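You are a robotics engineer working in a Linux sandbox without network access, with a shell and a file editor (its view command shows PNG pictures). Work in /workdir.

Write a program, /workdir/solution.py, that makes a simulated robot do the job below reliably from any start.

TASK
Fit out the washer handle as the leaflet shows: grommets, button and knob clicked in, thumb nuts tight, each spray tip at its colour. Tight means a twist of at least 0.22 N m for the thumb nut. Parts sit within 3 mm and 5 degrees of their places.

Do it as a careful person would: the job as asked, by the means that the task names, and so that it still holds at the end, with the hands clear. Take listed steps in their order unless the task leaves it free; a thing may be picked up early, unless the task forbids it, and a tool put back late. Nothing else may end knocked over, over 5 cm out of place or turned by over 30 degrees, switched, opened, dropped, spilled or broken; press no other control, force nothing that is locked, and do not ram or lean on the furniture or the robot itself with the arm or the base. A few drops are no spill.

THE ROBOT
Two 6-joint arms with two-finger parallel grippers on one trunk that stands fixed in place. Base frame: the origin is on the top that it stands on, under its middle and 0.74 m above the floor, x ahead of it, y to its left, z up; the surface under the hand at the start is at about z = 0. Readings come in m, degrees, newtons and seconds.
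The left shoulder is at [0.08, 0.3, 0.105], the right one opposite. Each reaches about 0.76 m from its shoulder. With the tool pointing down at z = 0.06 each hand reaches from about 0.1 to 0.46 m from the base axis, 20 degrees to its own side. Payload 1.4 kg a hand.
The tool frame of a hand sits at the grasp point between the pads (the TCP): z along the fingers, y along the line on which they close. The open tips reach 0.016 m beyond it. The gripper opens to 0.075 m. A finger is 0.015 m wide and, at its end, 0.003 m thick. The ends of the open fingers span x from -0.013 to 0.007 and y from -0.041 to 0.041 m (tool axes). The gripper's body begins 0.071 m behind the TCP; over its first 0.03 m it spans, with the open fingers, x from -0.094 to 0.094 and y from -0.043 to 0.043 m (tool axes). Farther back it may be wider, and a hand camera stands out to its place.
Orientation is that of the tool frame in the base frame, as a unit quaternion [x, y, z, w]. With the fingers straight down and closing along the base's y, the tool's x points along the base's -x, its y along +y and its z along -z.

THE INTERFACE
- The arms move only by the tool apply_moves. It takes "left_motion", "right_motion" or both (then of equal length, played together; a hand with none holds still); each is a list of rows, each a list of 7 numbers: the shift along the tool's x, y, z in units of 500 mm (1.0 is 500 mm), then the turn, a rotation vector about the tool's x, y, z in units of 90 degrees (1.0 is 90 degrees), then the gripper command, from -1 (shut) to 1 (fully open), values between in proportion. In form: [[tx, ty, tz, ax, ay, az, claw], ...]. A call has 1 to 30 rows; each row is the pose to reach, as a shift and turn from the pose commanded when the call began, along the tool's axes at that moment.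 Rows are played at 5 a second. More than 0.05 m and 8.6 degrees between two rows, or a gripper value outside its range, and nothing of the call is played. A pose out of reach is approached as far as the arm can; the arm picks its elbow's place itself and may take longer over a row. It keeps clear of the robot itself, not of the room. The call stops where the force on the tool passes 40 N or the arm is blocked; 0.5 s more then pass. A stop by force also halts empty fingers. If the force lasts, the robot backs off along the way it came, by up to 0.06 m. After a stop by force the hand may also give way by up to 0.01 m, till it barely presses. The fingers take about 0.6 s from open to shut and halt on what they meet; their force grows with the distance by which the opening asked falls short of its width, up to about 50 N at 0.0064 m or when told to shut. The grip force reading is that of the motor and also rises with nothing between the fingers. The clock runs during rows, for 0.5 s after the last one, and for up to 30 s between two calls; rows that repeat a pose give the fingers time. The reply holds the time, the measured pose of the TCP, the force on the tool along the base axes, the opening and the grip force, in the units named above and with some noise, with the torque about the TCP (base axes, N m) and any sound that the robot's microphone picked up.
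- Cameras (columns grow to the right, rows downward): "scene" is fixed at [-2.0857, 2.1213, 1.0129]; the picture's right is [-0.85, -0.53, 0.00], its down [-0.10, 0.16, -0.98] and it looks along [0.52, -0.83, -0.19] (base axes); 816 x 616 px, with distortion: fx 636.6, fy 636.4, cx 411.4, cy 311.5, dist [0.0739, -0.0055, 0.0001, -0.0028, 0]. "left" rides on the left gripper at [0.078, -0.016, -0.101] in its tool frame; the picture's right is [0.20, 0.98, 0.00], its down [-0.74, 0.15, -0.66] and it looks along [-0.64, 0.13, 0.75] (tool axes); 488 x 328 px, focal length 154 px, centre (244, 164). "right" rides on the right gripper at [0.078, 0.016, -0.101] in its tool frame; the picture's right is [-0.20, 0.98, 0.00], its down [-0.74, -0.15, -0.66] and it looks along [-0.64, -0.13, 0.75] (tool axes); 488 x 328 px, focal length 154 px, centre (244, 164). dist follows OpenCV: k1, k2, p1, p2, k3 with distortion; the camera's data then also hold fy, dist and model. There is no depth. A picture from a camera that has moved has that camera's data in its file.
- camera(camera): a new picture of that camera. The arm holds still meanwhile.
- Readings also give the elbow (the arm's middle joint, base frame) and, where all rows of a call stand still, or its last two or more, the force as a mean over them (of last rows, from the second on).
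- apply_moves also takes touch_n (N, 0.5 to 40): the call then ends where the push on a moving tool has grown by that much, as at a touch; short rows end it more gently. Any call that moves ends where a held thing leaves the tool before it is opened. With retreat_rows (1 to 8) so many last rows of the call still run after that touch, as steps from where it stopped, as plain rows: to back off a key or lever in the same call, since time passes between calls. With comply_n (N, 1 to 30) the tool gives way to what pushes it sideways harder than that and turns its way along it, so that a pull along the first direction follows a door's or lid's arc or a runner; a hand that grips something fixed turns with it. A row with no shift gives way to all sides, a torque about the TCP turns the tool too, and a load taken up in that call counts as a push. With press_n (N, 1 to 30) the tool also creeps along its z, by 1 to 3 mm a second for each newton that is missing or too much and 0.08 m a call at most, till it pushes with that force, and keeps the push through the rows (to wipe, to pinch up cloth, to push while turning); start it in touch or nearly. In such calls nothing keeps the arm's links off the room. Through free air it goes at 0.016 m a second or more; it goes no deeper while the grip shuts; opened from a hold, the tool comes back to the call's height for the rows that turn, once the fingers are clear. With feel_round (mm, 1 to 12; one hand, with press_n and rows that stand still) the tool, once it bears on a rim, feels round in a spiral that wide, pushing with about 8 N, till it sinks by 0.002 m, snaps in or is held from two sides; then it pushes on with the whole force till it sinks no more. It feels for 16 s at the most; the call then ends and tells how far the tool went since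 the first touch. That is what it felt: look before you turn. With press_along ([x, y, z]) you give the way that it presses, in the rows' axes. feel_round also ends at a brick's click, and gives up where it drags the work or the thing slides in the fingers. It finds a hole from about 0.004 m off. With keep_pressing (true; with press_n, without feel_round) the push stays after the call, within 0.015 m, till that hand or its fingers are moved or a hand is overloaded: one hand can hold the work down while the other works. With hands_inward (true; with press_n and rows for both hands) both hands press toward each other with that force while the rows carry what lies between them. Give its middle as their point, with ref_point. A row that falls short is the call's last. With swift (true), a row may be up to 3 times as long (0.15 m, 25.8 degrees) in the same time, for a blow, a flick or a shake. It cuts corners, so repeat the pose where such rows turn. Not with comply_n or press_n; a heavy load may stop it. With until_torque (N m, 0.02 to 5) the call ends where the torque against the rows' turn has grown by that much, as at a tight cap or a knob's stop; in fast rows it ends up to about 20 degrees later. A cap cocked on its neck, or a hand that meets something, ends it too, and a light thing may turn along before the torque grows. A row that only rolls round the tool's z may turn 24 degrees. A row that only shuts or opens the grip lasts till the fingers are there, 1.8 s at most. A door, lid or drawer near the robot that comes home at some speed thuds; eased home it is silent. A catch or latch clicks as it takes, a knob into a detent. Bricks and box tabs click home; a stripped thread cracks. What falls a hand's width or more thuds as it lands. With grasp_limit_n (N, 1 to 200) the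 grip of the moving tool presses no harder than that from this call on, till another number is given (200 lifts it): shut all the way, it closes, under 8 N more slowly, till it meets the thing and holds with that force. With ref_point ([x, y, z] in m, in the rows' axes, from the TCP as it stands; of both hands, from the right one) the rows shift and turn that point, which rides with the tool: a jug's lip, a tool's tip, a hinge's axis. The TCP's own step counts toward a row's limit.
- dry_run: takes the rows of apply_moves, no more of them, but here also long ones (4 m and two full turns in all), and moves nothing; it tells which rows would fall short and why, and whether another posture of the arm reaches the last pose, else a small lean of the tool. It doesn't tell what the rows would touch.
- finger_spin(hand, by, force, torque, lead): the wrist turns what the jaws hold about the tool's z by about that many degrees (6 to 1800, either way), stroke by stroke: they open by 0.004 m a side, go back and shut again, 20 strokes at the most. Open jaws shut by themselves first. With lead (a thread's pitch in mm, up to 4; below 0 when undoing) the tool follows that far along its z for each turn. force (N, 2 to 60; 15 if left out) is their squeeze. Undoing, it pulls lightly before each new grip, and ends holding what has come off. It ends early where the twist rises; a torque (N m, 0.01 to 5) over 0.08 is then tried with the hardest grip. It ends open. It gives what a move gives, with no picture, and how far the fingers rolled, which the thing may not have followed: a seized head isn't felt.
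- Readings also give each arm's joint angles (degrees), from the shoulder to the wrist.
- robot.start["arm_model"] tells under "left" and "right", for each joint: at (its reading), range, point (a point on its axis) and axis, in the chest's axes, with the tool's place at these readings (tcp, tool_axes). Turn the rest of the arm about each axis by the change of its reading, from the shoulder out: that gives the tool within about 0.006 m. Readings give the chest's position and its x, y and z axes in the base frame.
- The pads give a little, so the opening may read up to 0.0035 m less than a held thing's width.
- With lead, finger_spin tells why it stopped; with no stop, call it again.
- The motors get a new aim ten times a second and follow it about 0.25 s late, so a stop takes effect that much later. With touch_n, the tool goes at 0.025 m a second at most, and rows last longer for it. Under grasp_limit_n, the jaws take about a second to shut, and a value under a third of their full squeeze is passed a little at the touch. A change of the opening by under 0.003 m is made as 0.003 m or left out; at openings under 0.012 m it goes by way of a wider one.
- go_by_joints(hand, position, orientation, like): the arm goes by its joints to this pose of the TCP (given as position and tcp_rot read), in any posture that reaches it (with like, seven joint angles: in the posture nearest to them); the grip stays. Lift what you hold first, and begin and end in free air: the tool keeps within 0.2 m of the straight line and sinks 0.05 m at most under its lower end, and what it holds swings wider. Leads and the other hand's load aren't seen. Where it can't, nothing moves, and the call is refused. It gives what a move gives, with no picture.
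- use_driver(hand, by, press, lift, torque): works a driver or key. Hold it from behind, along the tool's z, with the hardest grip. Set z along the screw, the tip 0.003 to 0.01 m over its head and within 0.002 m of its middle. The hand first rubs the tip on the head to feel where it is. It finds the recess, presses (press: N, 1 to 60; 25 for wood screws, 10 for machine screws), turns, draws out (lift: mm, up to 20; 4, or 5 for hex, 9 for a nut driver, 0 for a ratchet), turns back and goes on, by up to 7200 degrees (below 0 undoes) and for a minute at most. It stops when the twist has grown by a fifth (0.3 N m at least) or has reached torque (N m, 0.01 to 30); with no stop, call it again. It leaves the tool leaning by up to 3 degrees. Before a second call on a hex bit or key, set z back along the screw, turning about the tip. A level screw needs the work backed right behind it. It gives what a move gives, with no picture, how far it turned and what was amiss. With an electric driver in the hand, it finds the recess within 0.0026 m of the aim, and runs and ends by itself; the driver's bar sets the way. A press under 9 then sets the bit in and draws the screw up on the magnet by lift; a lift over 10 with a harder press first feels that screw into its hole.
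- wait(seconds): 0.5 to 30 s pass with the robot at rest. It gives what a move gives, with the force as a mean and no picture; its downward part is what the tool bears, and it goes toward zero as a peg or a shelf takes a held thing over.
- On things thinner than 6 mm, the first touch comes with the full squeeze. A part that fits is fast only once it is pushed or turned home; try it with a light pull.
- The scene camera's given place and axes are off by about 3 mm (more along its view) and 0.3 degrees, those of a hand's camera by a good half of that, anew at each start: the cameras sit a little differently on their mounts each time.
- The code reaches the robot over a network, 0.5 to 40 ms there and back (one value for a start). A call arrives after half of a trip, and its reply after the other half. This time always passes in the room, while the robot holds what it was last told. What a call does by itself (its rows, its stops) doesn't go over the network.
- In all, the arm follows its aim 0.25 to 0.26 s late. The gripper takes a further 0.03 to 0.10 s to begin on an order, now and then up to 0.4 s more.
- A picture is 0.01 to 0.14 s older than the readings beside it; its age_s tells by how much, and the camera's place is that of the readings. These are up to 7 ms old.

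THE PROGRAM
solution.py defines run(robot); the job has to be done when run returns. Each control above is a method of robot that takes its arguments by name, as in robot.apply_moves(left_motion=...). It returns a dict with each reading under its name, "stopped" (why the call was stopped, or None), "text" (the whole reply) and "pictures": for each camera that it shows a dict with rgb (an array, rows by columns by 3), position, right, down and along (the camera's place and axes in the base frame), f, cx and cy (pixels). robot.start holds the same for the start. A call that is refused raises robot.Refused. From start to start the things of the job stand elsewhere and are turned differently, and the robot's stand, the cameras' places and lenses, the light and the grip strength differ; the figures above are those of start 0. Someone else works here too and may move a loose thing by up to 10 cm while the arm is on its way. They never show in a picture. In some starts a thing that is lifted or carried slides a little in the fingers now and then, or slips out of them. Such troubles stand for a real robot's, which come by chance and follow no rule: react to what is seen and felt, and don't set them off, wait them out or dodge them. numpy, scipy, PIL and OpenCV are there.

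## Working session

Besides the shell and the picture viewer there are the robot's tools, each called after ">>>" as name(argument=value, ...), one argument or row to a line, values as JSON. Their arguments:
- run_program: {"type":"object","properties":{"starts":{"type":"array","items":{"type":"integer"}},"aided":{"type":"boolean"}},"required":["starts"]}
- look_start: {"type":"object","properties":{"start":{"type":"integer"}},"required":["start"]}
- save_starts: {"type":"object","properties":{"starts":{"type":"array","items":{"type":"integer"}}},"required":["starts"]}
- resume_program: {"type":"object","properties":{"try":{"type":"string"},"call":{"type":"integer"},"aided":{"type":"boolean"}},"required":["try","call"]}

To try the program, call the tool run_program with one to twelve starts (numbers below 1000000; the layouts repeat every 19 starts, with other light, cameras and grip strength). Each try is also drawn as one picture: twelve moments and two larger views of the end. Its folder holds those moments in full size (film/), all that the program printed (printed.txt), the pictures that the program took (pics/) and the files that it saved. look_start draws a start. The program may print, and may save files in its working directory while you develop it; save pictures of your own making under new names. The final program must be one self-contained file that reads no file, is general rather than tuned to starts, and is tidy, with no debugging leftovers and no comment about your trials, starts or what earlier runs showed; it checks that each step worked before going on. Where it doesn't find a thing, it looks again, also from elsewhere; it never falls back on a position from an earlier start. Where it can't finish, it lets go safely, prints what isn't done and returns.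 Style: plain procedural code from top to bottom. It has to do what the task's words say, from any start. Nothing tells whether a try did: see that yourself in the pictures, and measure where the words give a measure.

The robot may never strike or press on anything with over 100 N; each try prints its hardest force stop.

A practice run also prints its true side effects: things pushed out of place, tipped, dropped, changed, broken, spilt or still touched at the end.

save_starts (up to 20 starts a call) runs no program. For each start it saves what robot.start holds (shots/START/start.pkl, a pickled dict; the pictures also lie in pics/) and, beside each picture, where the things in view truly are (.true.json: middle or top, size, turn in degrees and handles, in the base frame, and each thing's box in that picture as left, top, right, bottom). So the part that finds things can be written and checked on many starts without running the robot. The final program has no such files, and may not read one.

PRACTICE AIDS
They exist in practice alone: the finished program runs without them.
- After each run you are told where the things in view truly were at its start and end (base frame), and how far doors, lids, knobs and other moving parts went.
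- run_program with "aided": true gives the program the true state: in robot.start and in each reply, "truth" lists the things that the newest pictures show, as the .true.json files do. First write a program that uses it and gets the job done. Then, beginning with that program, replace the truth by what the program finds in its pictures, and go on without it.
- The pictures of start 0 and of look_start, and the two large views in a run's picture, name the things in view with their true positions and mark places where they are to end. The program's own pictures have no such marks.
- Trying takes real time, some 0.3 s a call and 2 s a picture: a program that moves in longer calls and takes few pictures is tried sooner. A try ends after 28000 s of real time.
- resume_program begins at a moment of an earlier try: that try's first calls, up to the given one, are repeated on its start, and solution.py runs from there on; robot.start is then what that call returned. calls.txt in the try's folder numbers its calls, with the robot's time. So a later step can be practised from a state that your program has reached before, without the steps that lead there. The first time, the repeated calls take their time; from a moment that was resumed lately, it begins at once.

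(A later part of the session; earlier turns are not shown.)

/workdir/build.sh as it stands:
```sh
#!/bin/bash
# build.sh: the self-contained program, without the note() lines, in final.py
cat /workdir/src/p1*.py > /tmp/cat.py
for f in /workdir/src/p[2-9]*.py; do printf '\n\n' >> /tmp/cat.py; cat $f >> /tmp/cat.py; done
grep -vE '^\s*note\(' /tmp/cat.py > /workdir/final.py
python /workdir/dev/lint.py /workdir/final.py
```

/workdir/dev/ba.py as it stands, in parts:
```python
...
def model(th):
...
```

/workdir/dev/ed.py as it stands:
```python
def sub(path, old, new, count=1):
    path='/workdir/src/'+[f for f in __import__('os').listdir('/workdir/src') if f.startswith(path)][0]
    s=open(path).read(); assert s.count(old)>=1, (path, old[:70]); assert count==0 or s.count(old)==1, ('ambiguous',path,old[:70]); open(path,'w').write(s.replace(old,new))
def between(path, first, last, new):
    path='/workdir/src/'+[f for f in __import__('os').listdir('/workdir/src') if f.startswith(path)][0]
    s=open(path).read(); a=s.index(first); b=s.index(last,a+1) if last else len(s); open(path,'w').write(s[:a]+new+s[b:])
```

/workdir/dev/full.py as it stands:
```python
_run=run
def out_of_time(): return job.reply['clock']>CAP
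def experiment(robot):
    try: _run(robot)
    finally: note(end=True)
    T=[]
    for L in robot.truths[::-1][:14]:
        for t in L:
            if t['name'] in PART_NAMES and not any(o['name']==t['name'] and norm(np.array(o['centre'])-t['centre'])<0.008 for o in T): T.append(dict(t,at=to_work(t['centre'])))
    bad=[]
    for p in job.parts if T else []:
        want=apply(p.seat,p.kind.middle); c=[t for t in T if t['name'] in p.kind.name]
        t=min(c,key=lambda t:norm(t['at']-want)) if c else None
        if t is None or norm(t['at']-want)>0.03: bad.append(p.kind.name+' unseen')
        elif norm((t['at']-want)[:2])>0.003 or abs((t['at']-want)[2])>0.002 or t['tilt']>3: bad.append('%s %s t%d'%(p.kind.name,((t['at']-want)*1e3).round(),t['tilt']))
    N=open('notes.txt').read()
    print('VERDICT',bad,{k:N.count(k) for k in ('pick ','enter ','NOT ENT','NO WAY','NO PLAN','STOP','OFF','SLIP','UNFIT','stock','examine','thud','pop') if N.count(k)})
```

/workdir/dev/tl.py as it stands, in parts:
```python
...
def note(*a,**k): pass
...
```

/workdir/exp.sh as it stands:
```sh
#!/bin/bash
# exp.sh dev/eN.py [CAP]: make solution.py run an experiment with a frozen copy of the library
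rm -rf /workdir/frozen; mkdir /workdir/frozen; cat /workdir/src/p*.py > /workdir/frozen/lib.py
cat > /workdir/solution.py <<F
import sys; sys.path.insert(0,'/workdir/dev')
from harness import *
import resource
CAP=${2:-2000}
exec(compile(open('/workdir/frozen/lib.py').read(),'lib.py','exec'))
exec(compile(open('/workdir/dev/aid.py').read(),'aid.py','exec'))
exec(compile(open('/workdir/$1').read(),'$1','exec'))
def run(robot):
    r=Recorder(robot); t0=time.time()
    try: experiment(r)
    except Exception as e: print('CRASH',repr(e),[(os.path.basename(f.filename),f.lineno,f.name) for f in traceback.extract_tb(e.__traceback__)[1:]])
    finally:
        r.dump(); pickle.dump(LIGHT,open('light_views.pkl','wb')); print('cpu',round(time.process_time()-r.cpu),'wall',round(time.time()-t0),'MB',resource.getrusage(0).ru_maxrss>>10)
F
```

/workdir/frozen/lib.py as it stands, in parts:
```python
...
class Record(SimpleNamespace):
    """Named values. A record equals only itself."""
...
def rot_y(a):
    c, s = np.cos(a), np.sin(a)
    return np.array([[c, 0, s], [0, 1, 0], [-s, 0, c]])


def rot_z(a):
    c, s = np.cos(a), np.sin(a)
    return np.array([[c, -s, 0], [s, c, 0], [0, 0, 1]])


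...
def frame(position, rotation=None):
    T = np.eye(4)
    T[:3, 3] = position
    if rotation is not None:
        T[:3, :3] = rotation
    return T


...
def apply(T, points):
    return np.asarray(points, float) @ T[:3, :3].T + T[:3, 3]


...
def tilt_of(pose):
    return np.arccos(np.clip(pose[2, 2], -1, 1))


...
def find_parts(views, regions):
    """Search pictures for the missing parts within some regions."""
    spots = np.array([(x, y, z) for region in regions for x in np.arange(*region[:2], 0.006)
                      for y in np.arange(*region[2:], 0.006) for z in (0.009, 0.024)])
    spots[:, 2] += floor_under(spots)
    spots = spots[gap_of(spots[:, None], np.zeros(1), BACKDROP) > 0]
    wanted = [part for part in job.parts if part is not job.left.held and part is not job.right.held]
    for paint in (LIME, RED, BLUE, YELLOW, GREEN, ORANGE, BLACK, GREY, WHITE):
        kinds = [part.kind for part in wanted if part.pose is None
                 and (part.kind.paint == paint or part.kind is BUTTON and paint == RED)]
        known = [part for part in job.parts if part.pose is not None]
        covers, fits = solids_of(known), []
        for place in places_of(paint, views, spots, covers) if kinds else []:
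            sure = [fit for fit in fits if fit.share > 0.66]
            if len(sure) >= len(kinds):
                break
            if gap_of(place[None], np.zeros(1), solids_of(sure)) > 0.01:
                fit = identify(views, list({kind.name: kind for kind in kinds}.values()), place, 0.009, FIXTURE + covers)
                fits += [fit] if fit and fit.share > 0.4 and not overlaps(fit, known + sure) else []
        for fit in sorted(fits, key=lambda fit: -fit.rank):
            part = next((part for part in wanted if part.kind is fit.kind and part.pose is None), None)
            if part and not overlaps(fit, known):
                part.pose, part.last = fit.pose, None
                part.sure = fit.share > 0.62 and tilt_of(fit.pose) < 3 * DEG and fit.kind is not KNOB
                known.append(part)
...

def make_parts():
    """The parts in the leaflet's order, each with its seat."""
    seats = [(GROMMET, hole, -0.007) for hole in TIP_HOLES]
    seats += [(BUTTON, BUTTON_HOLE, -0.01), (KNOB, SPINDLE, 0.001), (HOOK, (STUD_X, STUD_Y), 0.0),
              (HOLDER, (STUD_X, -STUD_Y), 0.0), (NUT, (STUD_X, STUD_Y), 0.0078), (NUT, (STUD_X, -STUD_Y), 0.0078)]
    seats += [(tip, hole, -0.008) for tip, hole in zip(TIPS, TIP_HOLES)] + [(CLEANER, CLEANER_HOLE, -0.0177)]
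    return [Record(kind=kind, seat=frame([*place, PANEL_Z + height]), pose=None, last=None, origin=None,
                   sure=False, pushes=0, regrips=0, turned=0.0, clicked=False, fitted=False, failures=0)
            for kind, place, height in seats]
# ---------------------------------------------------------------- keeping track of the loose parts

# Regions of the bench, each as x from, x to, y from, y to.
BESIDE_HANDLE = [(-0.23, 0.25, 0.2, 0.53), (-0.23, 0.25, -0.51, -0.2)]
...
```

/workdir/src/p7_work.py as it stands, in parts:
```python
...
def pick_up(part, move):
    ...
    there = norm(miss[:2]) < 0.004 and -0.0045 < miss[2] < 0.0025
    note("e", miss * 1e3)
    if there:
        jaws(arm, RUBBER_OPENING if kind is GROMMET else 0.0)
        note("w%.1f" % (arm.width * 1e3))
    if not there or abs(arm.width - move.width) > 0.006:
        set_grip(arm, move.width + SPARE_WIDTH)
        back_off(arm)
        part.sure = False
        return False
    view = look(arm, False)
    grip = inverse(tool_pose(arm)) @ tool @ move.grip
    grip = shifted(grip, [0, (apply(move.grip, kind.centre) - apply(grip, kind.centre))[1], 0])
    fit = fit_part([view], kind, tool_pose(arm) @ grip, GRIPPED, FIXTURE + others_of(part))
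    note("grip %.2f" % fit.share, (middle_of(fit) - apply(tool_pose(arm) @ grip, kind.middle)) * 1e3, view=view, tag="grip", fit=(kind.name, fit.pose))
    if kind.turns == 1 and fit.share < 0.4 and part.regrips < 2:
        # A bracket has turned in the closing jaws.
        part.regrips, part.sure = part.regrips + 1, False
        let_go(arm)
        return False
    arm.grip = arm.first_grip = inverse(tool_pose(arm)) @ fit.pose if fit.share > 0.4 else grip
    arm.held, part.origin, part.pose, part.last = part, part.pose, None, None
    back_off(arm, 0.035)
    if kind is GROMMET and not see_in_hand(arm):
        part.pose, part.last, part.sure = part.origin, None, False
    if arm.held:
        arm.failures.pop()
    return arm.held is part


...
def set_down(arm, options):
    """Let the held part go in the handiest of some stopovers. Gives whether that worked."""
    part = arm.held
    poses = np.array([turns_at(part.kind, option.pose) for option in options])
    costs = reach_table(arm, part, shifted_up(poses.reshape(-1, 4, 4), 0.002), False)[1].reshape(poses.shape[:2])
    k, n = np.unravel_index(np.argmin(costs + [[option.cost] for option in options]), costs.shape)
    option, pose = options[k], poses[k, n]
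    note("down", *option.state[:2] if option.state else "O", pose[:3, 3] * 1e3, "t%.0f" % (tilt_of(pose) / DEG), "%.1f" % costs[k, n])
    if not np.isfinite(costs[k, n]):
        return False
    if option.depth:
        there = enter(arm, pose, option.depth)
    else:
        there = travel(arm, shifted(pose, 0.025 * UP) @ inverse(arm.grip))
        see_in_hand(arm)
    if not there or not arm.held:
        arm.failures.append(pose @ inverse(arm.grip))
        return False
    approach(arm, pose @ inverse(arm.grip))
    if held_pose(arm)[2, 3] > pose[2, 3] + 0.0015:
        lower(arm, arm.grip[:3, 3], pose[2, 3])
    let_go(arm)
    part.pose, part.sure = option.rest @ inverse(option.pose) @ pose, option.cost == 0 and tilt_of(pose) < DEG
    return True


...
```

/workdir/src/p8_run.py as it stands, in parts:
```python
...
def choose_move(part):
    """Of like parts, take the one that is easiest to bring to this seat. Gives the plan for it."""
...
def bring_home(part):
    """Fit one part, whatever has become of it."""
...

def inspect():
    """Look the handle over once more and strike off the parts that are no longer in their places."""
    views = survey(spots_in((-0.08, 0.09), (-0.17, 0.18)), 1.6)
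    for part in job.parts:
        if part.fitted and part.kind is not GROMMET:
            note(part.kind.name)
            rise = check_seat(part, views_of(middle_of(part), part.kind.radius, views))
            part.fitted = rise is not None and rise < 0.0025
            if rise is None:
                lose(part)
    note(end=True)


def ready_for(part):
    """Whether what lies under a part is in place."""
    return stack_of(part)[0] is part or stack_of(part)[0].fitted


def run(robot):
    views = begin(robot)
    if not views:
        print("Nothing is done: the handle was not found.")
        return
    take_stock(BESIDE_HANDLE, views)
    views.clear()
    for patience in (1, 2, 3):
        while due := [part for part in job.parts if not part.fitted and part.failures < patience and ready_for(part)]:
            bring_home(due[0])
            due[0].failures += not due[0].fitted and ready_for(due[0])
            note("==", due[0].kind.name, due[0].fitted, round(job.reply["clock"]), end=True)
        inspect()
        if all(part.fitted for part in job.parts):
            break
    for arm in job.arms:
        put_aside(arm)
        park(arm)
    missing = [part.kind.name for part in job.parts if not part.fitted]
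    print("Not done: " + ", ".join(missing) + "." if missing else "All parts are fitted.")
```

```bash
cd /workdir/dev; python - <<'E'
from ed import *
between('p6','def make_parts():',None,'''def make_parts():
    """The parts in the order of the leaflet's steps, each with its seat."""
    steps = [[(GROMMET, hole, -0.007) for hole in TIP_HOLES],
             [(BUTTON, BUTTON_HOLE, -0.01), (KNOB, SPINDLE, 0.001)],
             [(HOOK, (STUD_X, STUD_Y), 0.0), (HOLDER, (STUD_X, -STUD_Y), 0.0)],
             [(NUT, (STUD_X, STUD_Y), 0.0078), (NUT, (STUD_X, -STUD_Y), 0.0078)],
             [(tip, hole, -0.008) for tip, hole in zip(TIPS, TIP_HOLES)],
             [(CLEANER, CLEANER_HOLE, -0.0177)]]
    return [Record(kind=kind, step=step, seat=frame([*place, PANEL_Z + height]), pose=None, last=None, origin=None,
                   sure=0, pushes=0, regrips=0, turned=0.0, clicked=False, fitted=False, failures=0)
            for step, seats in enumerate(steps) for kind, place, height in seats]
''')
between('p8','    for patience in (1, 2, 3):','        inspect()','''    for patience in (2, 3, 4):
        while due := [part for part in job.parts if not part.fitted and part.failures < patience and ready_for(part)]:
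            part = min(due, key=lambda part: (part.step, part.failures))
            bring_home(part)
            part.failures += not part.fitted and ready_for(part)
            note("==", part.kind.name, part.fitted, round(job.reply["clock"]), end=True)
''')
sub('p5','part.sure = fit.share > 0.62 and tilt_of(fit.pose) < 3 * DEG and fit.kind is not KNOB','part.sure = int(fit.share > 0.62 and tilt_of(fit.pose) < 3 * DEG and fit.kind is not KNOB)')
sub('p7','part.sure = False','part.sure = 0')
sub('p7','part.regrips + 1, False','part.regrips + 1, 0')
sub('p7','part.origin, None, False','part.origin, None, 0')
sub('p7','option.cost == 0 and tilt_of(pose) < DEG','int(option.cost == 0 and tilt_of(pose) < DEG)')
E
cat > rm6.py <<'E'
from tl import *
rng=np.random.default_rng(1)
for trial in range(24):
    job.parts=make_parts(); yb=rng.choice([-0.01,0.04,0.09,0.19])
    for a in job.arms: a.model[:2]=[-0.315,-yb]; a.width=.075
    k=rng.integers(5)
    for p in job.parts[:k]: p.pose=p.seat; p.fitted=True
    part=job.parts[k]; tilt=rng.choice([12,18,25,35,45,60]); way=rng.uniform(0,360)
    part.pose=frame(apply(part.seat,part.kind.middle+(0.003+0.008*np.sin(tilt*DEG))*UP),rot_z(way*DEG)@rot_y(tilt*DEG))@frame(-part.kind.middle)
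    t0=time.time(); m=choose_move(part)
    print(yb,k,tilt,round(way),m and (m.arm.name,round(m.cost,1),len(m.stopovers)),round(time.time()-t0,1),flush=True)
E
timeout 550 python rm6.py
```

```text
0.04 2 45 52 ('left', np.float64(3.6), 0) 0.1
0.19 4 60 112 ('left', np.float64(4.5), 0) 0.1
0.19 2 18 147 ('left', np.float64(1.3), 0) 0.1
0.19 3 35 10 ('left', np.float64(3.7), 0) 0.1
0.19 3 60 119 ('left', np.float64(4.5), 0) 0.1
0.09 2 45 109 ('left', np.float64(3.2), 0) 0.1
-0.01 2 60 145 ('left', np.float64(4.2), 0) 0.1
-0.01 4 18 94 ('right', np.float64(1.9), 0) 0.1
-0.01 3 12 175 ('right', np.float64(1.7), 0) 0.2
0.04 0 60 346 ('left', np.float64(6.6), 48) 3.1
-0.01 3 18 100 ('right', np.float64(2.1), 0) 0.1
0.09 3 12 349 ('left', np.float64(1.9), 0) 0.1
0.04 2 18 224 ('left', np.float64(1.9), 0) 0.1
-0.01 2 45 221 ('right', np.float64(3.1), 0) 0.1
0.19 4 25 190 ('left', np.float64(2.1), 0) 0.1
-0.01 4 25 22 ('right', np.float64(2.7), 0) 0.1
0.04 3 45 213 ('right', np.float64(3.1), 0) 0.1
0.19 4 18 302 ('left', np.float64(2.2), 0) 0.1
0.09 2 45 271 ('right', np.float64(4.0), 0) 0.1
0.09 0 12 295 ('left', np.float64(1.4), 0) 0.1
-0.01 3 45 69 ('left', np.float64(3.8), 0) 0.1
0.19 2 45 69 ('left', np.float64(3.1), 0) 0.1
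0.04 0 18 310 ('left', np.float64(1.8), 0) 0.1
0.19 4 60 170 ('left', np.float64(4.3), 0) 0.1
```

```bash
cd /workdir; ./build.sh; ./exp.sh dev/full.py 2900; free -m
```

```text
unused globals []
attributes never read set()
2438 lines; longer than 130: [2324]
               total        used        free      shared  buff/cache   available
Mem:            3984         362        3532          13         346        3621
Swap:              0           0           0
```

>>> run_program(
  starts=[95,96,97,98,99,100,103,127,149,107],
  aided=true,
)

```text
start 95: the program ran to its end; ended at 1405 s after 989 calls; force stops 0; side effects: none; picture: runs/033_start95/film.png
truly, at the start (base frame, m): washer handle middle [0.289, 0.24, 0.037], turned -90.0 degrees; spray tip middle [0.36, -0.1, 0.033], turned -90.0 degrees; spray tip middle [0.341, -0.137, 0.029], turned 57.0 degrees; hose hook middle [0.07, 0.601, 0.016], turned -71.0 degrees; gun holder middle [0.246, 0.671, 0.039], turned -31.0 degrees; grommet middle [0.428, -0.066, 0.02], turned 51.0 degrees; thumb nut middle [0.177, 0.551, 0.021], turned 11.0 degrees; thumb nut middle [0.266, 0.553, 0.021], turned -134.0 degrees; stop button middle [0.361, 0.576, 0.024], turned 117.0 degrees; soap knob middle [0.406, 0.652, 0.021], turned 64.0 degrees; handle panel leaflet middle [0.563, 0.258, 0.133], turned -91.0 degrees; handle board middle [0.285, 0.24, 0.016], turned -90.0 degrees; orange t-shirt middle [0.566, -0.134, 0.046], its own corners (two of the hem, then the upper outer ends) [[0.468, -0.091, 0.002], [0.5, -0.11, 0.001], [0.47, -0.174, 0.03], [0.47, -0.159, 0.004]], the middle of its top edge [0.625, -0.155, 0.079], 12% lying open; folded orange t-shirt middle [0.143, -0.171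, -0.17], turned -179.0 degrees; folded orange t-shirt middle [0.148, -0.165, -0.189], turned 179.0 degrees
truly, at the end (base frame, m): washer handle middle [0.287, 0.241, 0.037], turned -90.0 degrees; spray tip middle [0.323, 0.291, 0.055], turned -32.0 degrees; spray tip middle [0.323, 0.241, 0.055], turned 110.0 degrees; spray tip middle [0.324, 0.192, 0.055], turned 90.0 degrees; spray tip middle [0.323, 0.142, 0.055], turned -50.0 degrees; hose hook middle [0.236, 0.386, 0.073], turned -90.0 degrees; gun holder middle [0.226, 0.097, 0.072], turned -90.0 degrees; tip cleaner middle [0.223, 0.177, 0.049], turned 109.0 degrees; grommet middle [0.324, 0.141, 0.047], turned 28.0 degrees; grommet middle [0.323, 0.241, 0.047], turned -42.0 degrees; grommet middle [0.323, 0.291, 0.047], turned -19.0 degrees; grommet middle [0.324, 0.191, 0.047], turned 89.0 degrees; thumb nut middle [0.203, 0.386, 0.063], turned -60.0 degrees; thumb nut middle [0.204, 0.096, 0.063], turned 50.0 degrees; soap knob middle [0.223, 0.241, 0.056], turned 103.0 degrees; handle board middle [0.285, 0.24, 0.016], turned -90.0 degrees
All parts are fitted.
VERDICT ['soap knob unseen'] {'pick ': 18, 'enter ': 21, 'STOP': 1, 'OFF': 4, 'UNFIT': 1, 'stock': 1, 'examine': 4}
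cpu 67 wall 3201 MB 224

start 96: the program ran to its end; ended at 1512 s after 997 calls; force stops 0; side effects: none; picture: runs/033_start96/film.png
truly, at the start (base frame, m): washer handle middle [0.339, 0.09, 0.037], turned -90.0 degrees; spray tip middle [0.325, -0.296, 0.029], turned -104.0 degrees; spray tip middle [0.408, -0.229, 0.033], turned 10.0 degrees; spray tip middle [0.36, -0.25, 0.033], turned -90.0 degrees; hose hook middle [0.152, 0.416, 0.035], turned 71.0 degrees; gun holder middle [0.383, 0.35, 0.038], turned -90.0 degrees; tip cleaner middle [0.393, -0.295, 0.033], turned 14.0 degrees; grommet middle [0.308, -0.211, 0.02], turned -176.0 degrees; grommet middle [0.335, -0.17, 0.02], turned -90.0 degrees; grommet middle [0.395, -0.17, 0.02], turned -90.0 degrees; grommet middle [0.438, -0.173, 0.02], turned -15.0 degrees; thumb nut middle [0.26, 0.511, 0.021], turned 60.0 degrees; thumb nut middle [0.301, 0.44, 0.021], turned -27.0 degrees; stop button middle [0.354, 0.478, 0.024], turned -32.0 degrees; soap knob middle [0.405, 0.492, 0.021], turned -78.0 degrees; orange t-shirt middle [0.616, -0.284, 0.046], its own corners (two of the hem, then the upper outer ends) [[0.518, -0.241, 0.002], [0.55, -0.26, 0.001], [0.52, -0.324, 0.03], [0.52, -0.309, 0.004]], the middle of its top edge [0.675, -0.305, 0.079], 12% lying open
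truly, at the end (base frame, m): washer handle middle [0.337, 0.091, 0.037], turned -90.0 degrees; spray tip middle [0.373, 0.191, 0.055], turned -42.0 degrees; spray tip middle [0.373, 0.141, 0.055], turned -96.0 degrees; hose hook middle [0.286, 0.237, 0.073], turned -88.0 degrees; gun holder middle [0.277, -0.053, 0.072], turned -91.0 degrees; grommet middle [0.374, 0.141, 0.047], turned -142.0 degrees; grommet middle [0.374, -0.009, 0.047], turned 152.0 degrees; grommet middle [0.374, 0.191, 0.047], turned -32.0 degrees; grommet middle [0.374, 0.091, 0.047], turned -63.0 degrees; grommet middle [0.374, 0.041, 0.047], turned 26.0 degrees; thumb nut middle [0.254, 0.236, 0.063], turned -59.0 degrees; soap knob middle [0.274, 0.091, 0.056], turned -154.0 degrees; blue tray middle [0.195, 0.53, -0.196], turned -90.0 degrees
All parts are fitted.
VERDICT ['soap knob unseen'] {'pick ': 24, 'enter ': 21, 'OFF': 4, 'UNFIT': 2, 'stock': 3, 'examine': 10}
cpu 114 wall 3385 MB 448

start 97: the program ran to its end; ended at 1648 s after 1036 calls; force stops 0; side effects: none; picture: runs/033_start97/film.png
truly, at the start (base frame, m): washer handle middle [0.339, 0.09, 0.037], turned -90.0 degrees; spray tip middle [0.321, -0.293, 0.029], turned 120.0 degrees; spray tip middle [0.41, -0.25, 0.033], turned -90.0 degrees; spray tip middle [0.393, -0.293, 0.029], turned 90.0 degrees; hose hook middle [0.134, 0.469, 0.028], turned 170.0 degrees; gun holder middle [0.383, 0.35, 0.038], turned -90.0 degrees; tip cleaner middle [0.511, -0.147, 0.021], turned -26.0 degrees; grommet middle [0.328, -0.21, 0.02], turned 2.0 degrees; grommet middle [0.395, -0.17, 0.02], turned -90.0 degrees; grommet middle [0.447, -0.208, 0.02], turned 127.0 degrees; thumb nut middle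 [0.242, 0.4, 0.021], turned 43.0 degrees; thumb nut middle [0.331, 0.454, 0.021], turned -81.0 degrees; stop button middle [0.365, 0.516, 0.024], turned 8.0 degrees; soap knob middle [0.462, 0.375, 0.021], turned 119.0 degrees; orange t-shirt middle [0.616, -0.284, 0.046], its own corners (two of the hem, then the upper outer ends) [[0.518, -0.241, 0.002], [0.55, -0.26, 0.001], [0.52, -0.324, 0.03], [0.52, -0.309, 0.004]], the middle of its top edge [0.675, -0.305, 0.079], 12% lying open; handle board middle [0.335, 0.09, 0.016], turned -90.0 degrees
truly, at the end (base frame, m): washer handle middle [0.337, 0.093, 0.037], turned -90.0 degrees; spray tip middle [0.374, 0.193, 0.055], turned 176.0 degrees; spray tip middle [0.375, 0.142, 0.055], turned -41.0 degrees; spray tip middle [0.373, 0.092, 0.055], turned 39.0 degrees; spray tip middle [0.374, 0.042, 0.055], turned 144.0 degrees; hose hook middle [0.287, 0.238, 0.073], turned -91.0 degrees; gun holder middle [0.276, -0.051, 0.072], turned -90.0 degrees; grommet middle [0.374, 0.093, 0.047], turned -143.0 degrees; grommet middle [0.374, 0.193, 0.047], turned -43.0 degrees; grommet middle [0.374, 0.043, 0.047], turned 82.0 degrees; grommet middle [0.374, 0.143, 0.047], turned -53.0 degrees; thumb nut middle [0.255, 0.238, 0.063], turned 2.0 degrees; stop button middle [0.274, 0.158, 0.048], turned -42.0 degrees; soap knob middle [0.274, 0.093, 0.056], turned 75.0 degrees; blue tray middle [0.195, 0.53, -0.196], turned -90.0 degrees; folded orange t-shirt middle [0.198, -0.315, -0.189], turned 179.0 degrees
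Not done: tip cleaner.
VERDICT ['tip cleaner unseen'] {'pick ': 22, 'enter ': 21, 'NO PLAN': 8, 'OFF': 5, 'stock': 7, 'examine': 9}
cpu 118 wall 3435 MB 456

start 98: the program ran to its end; ended at 1347 s after 931 calls; force stops 0; side effects: none; picture: runs/033_start98/film.png
truly, at the start (base frame, m): washer handle middle [0.339, -0.01, 0.037], turned -90.0 degrees; spray tip middle [0.296, -0.327, 0.032], turned 86.0 degrees; spray tip middle [0.41, -0.35, 0.033], turned -90.0 degrees; spray tip middle [0.36, -0.35, 0.033], turned -90.0 degrees; hose hook middle [0.253, 0.25, 0.04], turned -90.0 degrees; gun holder middle [0.403, 0.249, 0.038], turned 84.0 degrees; tip cleaner middle [0.383, -0.387, 0.033], turned 9.0 degrees; grommet middle [0.335, -0.27, 0.02], turned -90.0 degrees; grommet middle [0.395, -0.27, 0.02], turned -90.0 degrees; grommet middle [0.455, -0.27, 0.02], turned -90.0 degrees; thumb nut middle [0.15, 0.276, 0.009], turned 175.0 degrees; thumb nut middle [0.29, 0.33, 0.021], turned -90.0 degrees; stop button middle [0.31, 0.418, 0.024], turned -35.0 degrees; soap knob middle [0.425, 0.381, 0.021], turned -4.0 degrees; orange t-shirt middle [0.616, -0.384, 0.046], its own corners (two of the hem, then the upper outer ends) [[0.518, -0.341, 0.002], [0.55, -0.36, 0.001], [0.52, -0.424, 0.03], [0.52, -0.409, 0.004]], the middle of its top edge [0.675, -0.405, 0.079], 12% lying open; handle board middle [0.335, -0.01, 0.016], turned -90.0 degrees
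truly, at the end (base frame, m): washer handle middle [0.337, -0.008, 0.037], turned -91.0 degrees; spray tip middle [0.375, 0.091, 0.055], turned -107.0 degrees; spray tip middle [0.374, 0.041, 0.055], turned -39.0 degrees; spray tip middle [0.373, -0.059, 0.055], turned -47.0 degrees; spray tip middle [0.372, -0.109, 0.055], turned -47.0 degrees; hose hook middle [0.288, 0.137, 0.073], turned -92.0 degrees; gun holder middle [0.276, -0.153, 0.072], turned -91.0 degrees; tip cleaner middle [0.272, -0.073, 0.049], turned 49.0 degrees; grommet middle [0.373, -0.109, 0.047], turned -174.0 degrees; grommet middle [0.374, -0.009, 0.047], turned 77.0 degrees; grommet middle [0.373, -0.059, 0.047], turned -140.0 degrees; grommet middle [0.375, 0.091, 0.047], turned -42.0 degrees; grommet middle [0.374, 0.041, 0.047], turned -41.0 degrees; thumb nut middle [0.252, -0.152, 0.063], turned 174.0 degrees; soap knob middle [0.274, -0.008, 0.056], turned -74.0 degrees; folded orange t-shirt middle [0.193, -0.421, -0.17], turned -179.0 degrees
All parts are fitted.
VERDICT ['stop button unseen', 'soap knob unseen'] {'pick ': 20, 'enter ': 21, 'STOP': 1, 'OFF': 4, 'UNFIT': 4, 'stock': 2, 'examine': 6}
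cpu 80 wall 3069 MB 440

start 99: the program ran to its end; ended at 2003 s after 1258 calls; force stops 0; side effects: none; picture: runs/033_start99/film.png
truly, at the start (base frame, m): washer handle middle [0.339, 0.14, 0.037], turned -90.0 degrees; spray tip middle [0.336, -0.238, 0.029], turned -67.0 degrees; spray tip middle [0.382, -0.234, 0.029], turned -3.0 degrees; spray tip middle [0.183, -0.16, 0.029], turned 153.0 degrees; spray tip middle [0.365, -0.173, 0.029], turned 71.0 degrees; spray tip middle [0.26, -0.2, 0.033], turned -90.0 degrees; hose hook middle [0.232, 0.433, 0.04], turned 103.0 degrees; gun holder middle [0.443, 0.387, 0.038], turned -89.0 degrees; tip cleaner middle [0.439, -0.268, 0.033], turned -172.0 degrees; grommet middle [0.133, -0.115, 0.008], turned 122.0 degrees; grommet middle [0.275, -0.12, 0.02], turned -90.0 degrees; grommet middle [0.335, -0.12, 0.02], turned -90.0 degrees; grommet middle [0.4, -0.094, 0.02], turned 92.0 degrees; grommet middle [0.446, -0.144, 0.02], turned -160.0 degrees; thumb nut middle [0.274, 0.527, 0.021], turned -164.0 degrees; thumb nut middle [0.339, 0.504, 0.021], turned 22.0 degrees
truly, at the end (base frame, m): washer handle middle [0.337, 0.143, 0.037], turned -90.0 degrees; spray tip middle [0.374, 0.242, 0.055], turned -39.0 degrees; spray tip middle [0.374, 0.192, 0.055], turned 3.0 degrees; spray tip middle [0.374, 0.143, 0.055], turned -149.0 degrees; spray tip middle [0.373, 0.093, 0.055], turned 30.0 degrees; spray tip middle [0.373, 0.042, 0.055], turned -71.0 degrees; hose hook middle [0.287, 0.288, 0.073], turned -90.0 degrees; gun holder middle [0.275, -0.002, 0.072], turned -91.0 degrees; tip cleaner middle [0.274, 0.077, 0.049], turned -100.0 degrees; grommet middle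 [0.373, 0.042, 0.047], turned 161.0 degrees; grommet middle [0.373, 0.142, 0.047], turned -78.0 degrees; grommet middle [0.374, 0.192, 0.047], turned -51.0 degrees; grommet middle [0.374, 0.242, 0.047], turned 152.0 degrees; grommet middle [0.373, 0.092, 0.047], turned -132.0 degrees; thumb nut middle [0.253, -0.002, 0.063], turned 68.0 degrees; thumb nut middle [0.254, 0.288, 0.063], turned -59.0 degrees
All parts are fitted.
VERDICT ['stop button unseen', 'soap knob unseen'] {'pick ': 20, 'enter ': 27, 'NO PLAN': 7, 'OFF': 5, 'SLIP': 1, 'UNFIT': 5, 'stock': 11, 'examine': 9}
cpu 238 wall 3982 MB 448

start 100: the program ran to its end; ended at 1244 s after 846 calls; force stops 0; side effects: none; picture: runs/033_start100/film.png
truly, at the start (base frame, m): washer handle middle [0.339, 0.09, 0.037], turned -90.0 degrees; spray tip middle [0.425, -0.281, 0.029], turned 119.0 degrees; spray tip middle [0.355, -0.212, 0.029], turned -167.0 degrees; hose hook middle [0.124, 0.448, 0.028], turned -161.0 degrees; gun holder middle [0.457, 0.476, 0.038], turned -16.0 degrees; tip cleaner middle [0.342, -0.298, 0.033], turned -65.0 degrees; grommet middle [0.333, -0.15, 0.02], turned 132.0 degrees; grommet middle [0.392, -0.158, 0.02], turned -113.0 degrees; grommet middle [0.455, -0.17, 0.02], turned -90.0 degrees; thumb nut middle [0.257, 0.347, 0.021], turned 74.0 degrees; thumb nut middle [0.311, 0.478, 0.021], turned -97.0 degrees; stop button middle [0.342, 0.42, 0.024], turned 20.0 degrees; soap knob middle [0.484, 0.334, 0.021], turned -75.0 degrees; orange t-shirt middle [0.616, -0.284, 0.046], its own corners (two of the hem, then the upper outer ends) [[0.518, -0.241, 0.002], [0.55, -0.26, 0.001], [0.52, -0.324, 0.03], [0.52, -0.309, 0.004]], the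 middle of its top edge [0.675, -0.305, 0.079], 12% lying open; handle board middle [0.335, 0.09, 0.016], turned -90.0 degrees; handle panel leaflet middle [0.618, 0.103, 0.133], turned -89.0 degrees
truly, at the end (base frame, m): washer handle middle [0.338, 0.092, 0.037], turned -90.0 degrees; spray tip middle [0.374, 0.191, 0.055], turned -3.0 degrees; spray tip middle [0.375, 0.141, 0.055], turned 124.0 degrees; hose hook middle [0.287, 0.237, 0.073], turned -90.0 degrees; gun holder middle [0.277, -0.053, 0.072], turned -92.0 degrees; grommet middle [0.374, -0.008, 0.047], turned 42.0 degrees; grommet middle [0.374, 0.142, 0.047], turned -53.0 degrees; grommet middle [0.374, 0.192, 0.047], turned -176.0 degrees; grommet middle [0.374, 0.092, 0.047], turned -88.0 degrees; grommet middle [0.374, 0.042, 0.047], turned -72.0 degrees; thumb nut middle [0.255, 0.237, 0.063], turned 3.0 degrees; soap knob middle [0.274, 0.092, 0.056], turned -139.0 degrees; blue tray middle [0.195, 0.53, -0.196], turned -90.0 degrees
All parts are fitted.
VERDICT ['soap knob unseen'] {'pick ': 17, 'enter ': 18, 'OFF': 3, 'SLIP': 3, 'UNFIT': 1, 'stock': 2, 'examine': 3}
cpu 46 wall 2818 MB 222

start 103: the program ran to its end; ended at 1555 s after 985 calls; force stops 0; side effects: none; picture: runs/033_start103/film.png
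truly, at the start (base frame, m): washer handle middle [0.337, 0.095, 0.037], turned -89.0 degrees; spray tip middle [0.318, -0.282, 0.029], turned -22.0 degrees; spray tip middle [0.447, -0.292, 0.029], turned 158.0 degrees; spray tip middle [0.213, -0.294, 0.029], turned 150.0 degrees; spray tip middle [0.361, -0.224, 0.033], turned -26.0 degrees; spray tip middle [0.262, -0.246, 0.033], turned -89.0 degrees; hose hook middle [0.269, 0.351, 0.04], turned -92.0 degrees; gun holder middle [0.486, 0.394, 0.038], turned 3.0 degrees; tip cleaner middle [0.413, -0.342, 0.021], turned 116.0 degrees; grommet middle [0.158, -0.174, 0.011], turned -147.0 degrees; grommet middle [0.267, -0.163, 0.02], turned -179.0 degrees; grommet middle [0.369, -0.184, 0.02], turned 175.0 degrees; grommet middle [0.419, -0.203, 0.02], turned -90.0 degrees; grommet middle [0.486, -0.154, 0.02], turned -159.0 degrees; thumb nut middle [0.151, 0.436, 0.009], turned 45.0 degrees; thumb nut middle [0.299, 0.466, 0.021], turned 128.0 degrees
truly, at the end (base frame, m): washer handle middle [0.336, 0.097, 0.037], turned -90.0 degrees; spray tip middle [0.372, 0.197, 0.055], turned 18.0 degrees; spray tip middle [0.373, 0.147, 0.055], turned -144.0 degrees; spray tip middle [0.372, 0.098, 0.055], turned -116.0 degrees; spray tip middle [0.373, 0.047, 0.055], turned -55.0 degrees; spray tip middle [0.373, -0.003, 0.055], turned -63.0 degrees; hose hook middle [0.284, 0.242, 0.073], turned -89.0 degrees; gun holder middle [0.276, -0.048, 0.072], turned -90.0 degrees; tip cleaner middle [0.272, 0.031, 0.049], turned 166.0 degrees; grommet middle [0.373, -0.003, 0.047], turned 143.0 degrees; grommet middle [0.372, 0.197, 0.047], turned -132.0 degrees; grommet middle [0.373, 0.097, 0.047], turned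 163.0 degrees; grommet middle [0.373, 0.047, 0.047], turned -106.0 degrees; grommet middle [0.372, 0.147, 0.047], turned -107.0 degrees; thumb nut middle [0.252, 0.242, 0.063], turned 1.0 degrees; thumb nut middle [0.253, -0.048, 0.063], turned 1.0 degrees
All parts are fitted.
VERDICT ['stop button unseen', 'soap knob unseen'] {'pick ': 23, 'enter ': 22, 'NO WAY': 2, 'OFF': 5, 'SLIP': 2, 'UNFIT': 3, 'stock': 4, 'examine': 9}
cpu 135 wall 3409 MB 430

start 127: the program ran to its end; ended at 1479 s after 971 calls; force stops 0; side effects: none; picture: runs/033_start127/film.png
truly, at the start (base frame, m): washer handle middle [0.339, 0.19, 0.037], turned -90.0 degrees; spray tip middle [0.345, -0.197, 0.029], turned -119.0 degrees; spray tip middle [0.41, -0.15, 0.033], turned -90.0 degrees; spray tip middle [0.382, -0.196, 0.029], turned -2.0 degrees; hose hook middle [0.252, 0.452, 0.04], turned 88.0 degrees; gun holder middle [0.468, 0.61, 0.038], turned 83.0 degrees; tip cleaner middle [0.484, -0.178, 0.033], turned -169.0 degrees; grommet middle [0.335, -0.07, 0.02], turned -90.0 degrees; grommet middle [0.409, -0.055, 0.02], turned 134.0 degrees; grommet middle [0.455, -0.07, 0.02], turned -90.0 degrees; thumb nut middle [0.222, 0.596, 0.021], turned -92.0 degrees; thumb nut middle [0.304, 0.589, 0.021], turned 118.0 degrees; stop button middle [0.351, 0.658, 0.012], turned 129.0 degrees; soap knob middle [0.489, 0.515, 0.021], turned -167.0 degrees; handle board middle [0.335, 0.19, 0.016], turned -90.0 degrees; handle panel leaflet middle [0.615, 0.201, 0.133], turned -89.0 degrees
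truly, at the end (base frame, m): washer handle middle [0.337, 0.191, 0.037], turned -90.0 degrees; spray tip middle [0.373, 0.241, 0.055], turned -43.0 degrees; spray tip middle [0.373, 0.192, 0.055], turned -51.0 degrees; spray tip middle [0.374, 0.141, 0.055], turned 36.0 degrees; spray tip middle [0.373, 0.092, 0.055], turned -56.0 degrees; hose hook middle [0.286, 0.337, 0.073], turned -90.0 degrees; gun holder middle [0.276, 0.047, 0.072], turned -90.0 degrees; tip cleaner middle [0.273, 0.126, 0.049], turned 178.0 degrees; grommet middle [0.373, 0.091, 0.047], turned 38.0 degrees; grommet middle [0.373, 0.141, 0.047], turned -98.0 degrees; grommet middle [0.374, 0.241, 0.047], turned -46.0 degrees; grommet middle [0.374, 0.291, 0.047], turned 179.0 degrees; grommet middle [0.374, 0.191, 0.047], turned -51.0 degrees; thumb nut middle [0.253, 0.047, 0.063], turned 112.0 degrees; thumb nut middle [0.254, 0.337, 0.063], turned 61.0 degrees; soap knob middle [0.274, 0.192, 0.056], turned -119.0 degrees
All parts are fitted.
VERDICT ['stop button unseen', 'soap knob unseen'] {'pick ': 22, 'enter ': 22, 'OFF': 3, 'SLIP': 2, 'UNFIT': 3, 'stock': 2, 'examine': 6}
cpu 93 wall 3197 MB 450

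start 149: the program ran to its end; ended at 1514 s after 1006 calls; force stops 0; side effects: none; picture: runs/033_start149/film.png
truly, at the start (base frame, m): washer handle middle [0.339, 0.09, 0.037], turned -90.0 degrees; spray tip middle [0.316, -0.28, 0.029], turned 70.0 degrees; spray tip middle [0.41, -0.25, 0.033], turned -90.0 degrees; spray tip middle [0.124, -0.25, 0.017], turned 75.0 degrees; spray tip middle [0.36, -0.25, 0.033], turned -90.0 degrees; hose hook middle [0.152, 0.487, 0.028], turned 0.0 degrees; gun holder middle [0.383, 0.35, 0.038], turned -90.0 degrees; tip cleaner middle [0.347, -0.215, 0.033], turned -2.0 degrees; grommet middle [0.278, -0.191, 0.02], turned -149.0 degrees; grommet middle [0.335, -0.17, 0.02], turned -90.0 degrees; grommet middle [0.422, -0.195, 0.02], turned -179.0 degrees; grommet middle [0.473, -0.177, 0.02], turned 138.0 degrees; thumb nut middle [0.152, 0.395, 0.009], turned 59.0 degrees; thumb nut middle [0.29, 0.43, 0.021], turned -90.0 degrees; stop button middle [0.318, 0.495, 0.024], turned 133.0 degrees; soap knob middle [0.461, 0.448, 0.021], turned 116.0 degrees
truly, at the end (base frame, m): washer handle middle [0.338, 0.091, 0.037], turned -90.0 degrees; spray tip middle [0.374, 0.092, 0.055], turned 145.0 degrees; spray tip middle [0.375, 0.041, 0.055], turned -52.0 degrees; spray tip middle [0.374, -0.008, 0.055], turned -56.0 degrees; hose hook middle [0.287, 0.237, 0.073], turned -90.0 degrees; gun holder middle [0.276, -0.053, 0.072], turned -90.0 degrees; tip cleaner middle [0.274, 0.026, 0.049], turned -17.0 degrees; grommet middle [0.374, -0.009, 0.047], turned 143.0 degrees; grommet middle [0.374, 0.041, 0.047], turned -152.0 degrees; grommet middle [0.374, 0.091, 0.047],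 turned -177.0 degrees; thumb nut middle [0.255, 0.237, 0.063], turned 64.0 degrees; thumb nut middle [0.254, -0.053, 0.063], turned 119.0 degrees; soap knob middle [0.274, 0.092, 0.056], turned 56.0 degrees; blue tray middle [0.195, 0.53, -0.196], turned -90.0 degrees; folded orange t-shirt middle [0.193, -0.321, -0.17], turned -179.0 degrees; folded orange t-shirt middle [0.198, -0.315, -0.189], turned 179.0 degrees
All parts are fitted.
VERDICT ['soap knob unseen'] {'pick ': 21, 'enter ': 22, 'OFF': 2, 'SLIP': 2, 'UNFIT': 1, 'stock': 3, 'examine': 8}
cpu 78 wall 3141 MB 346

start 107: the program ran to its end; ended at 1431 s after 939 calls; force stops 0; side effects: none; picture: runs/033_start107/film.png
truly, at the start (base frame, m): washer handle middle [0.339, 0.14, 0.037], turned -90.0 degrees; spray tip middle [0.31, -0.2, 0.033], turned -90.0 degrees; spray tip middle [0.41, -0.2, 0.033], turned -90.0 degrees; spray tip middle [0.184, -0.185, 0.033], turned 80.0 degrees; spray tip middle [0.339, -0.236, 0.029], turned -174.0 degrees; spray tip middle [0.26, -0.2, 0.033], turned -90.0 degrees; hose hook middle [0.131, 0.446, 0.032], turned 40.0 degrees; gun holder middle [0.414, 0.54, 0.038], turned -53.0 degrees; tip cleaner middle [0.38, -0.235, 0.033], turned -26.0 degrees; grommet middle [0.142, -0.106, 0.008], turned -14.0 degrees; grommet middle [0.275, -0.12, 0.02], turned -90.0 degrees; grommet middle [0.335, -0.12, 0.02], turned -90.0 degrees; grommet middle [0.353, -0.17, 0.02], turned 22.0 degrees; grommet middle [0.484, -0.114, 0.02], turned -58.0 degrees; thumb nut middle [0.135, 0.517, 0.009], turned 31.0 degrees; thumb nut middle [0.29, 0.48, 0.021], turned -90.0 degrees
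truly, at the end (base frame, m): washer handle middle [0.337, 0.142, 0.037], turned -90.0 degrees; spray tip middle [0.374, 0.241, 0.055], turned -39.0 degrees; spray tip middle [0.374, 0.191, 0.055], turned -45.0 degrees; spray tip middle [0.373, 0.142, 0.055], turned -121.0 degrees; spray tip middle [0.373, 0.092, 0.055], turned -159.0 degrees; spray tip middle [0.373, 0.041, 0.055], turned -61.0 degrees; hose hook middle [0.286, 0.287, 0.073], turned -90.0 degrees; gun holder middle [0.276, -0.003, 0.072], turned -91.0 degrees; tip cleaner middle [0.273, 0.076, 0.049], turned 39.0 degrees; grommet middle [0.374, 0.141, 0.047], turned 39.0 degrees; grommet middle [0.374, 0.191, 0.047], turned -44.0 degrees; grommet middle [0.374, 0.241, 0.047], turned -33.0 degrees; grommet middle [0.374, 0.041, 0.047], turned 83.0 degrees; grommet middle [0.374, 0.091, 0.047], turned -55.0 degrees; thumb nut middle [0.254, -0.003, 0.063], turned -110.0 degrees; thumb nut middle [0.254, 0.287, 0.063], turned -176.0 degrees
All parts are fitted.
VERDICT ['stop button unseen', 'soap knob unseen'] {'pick ': 20, 'enter ': 20, 'OFF': 3, 'SLIP': 1, 'UNFIT': 1, 'stock': 2, 'examine': 6}
cpu 75 wall 3296 MB 444
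```

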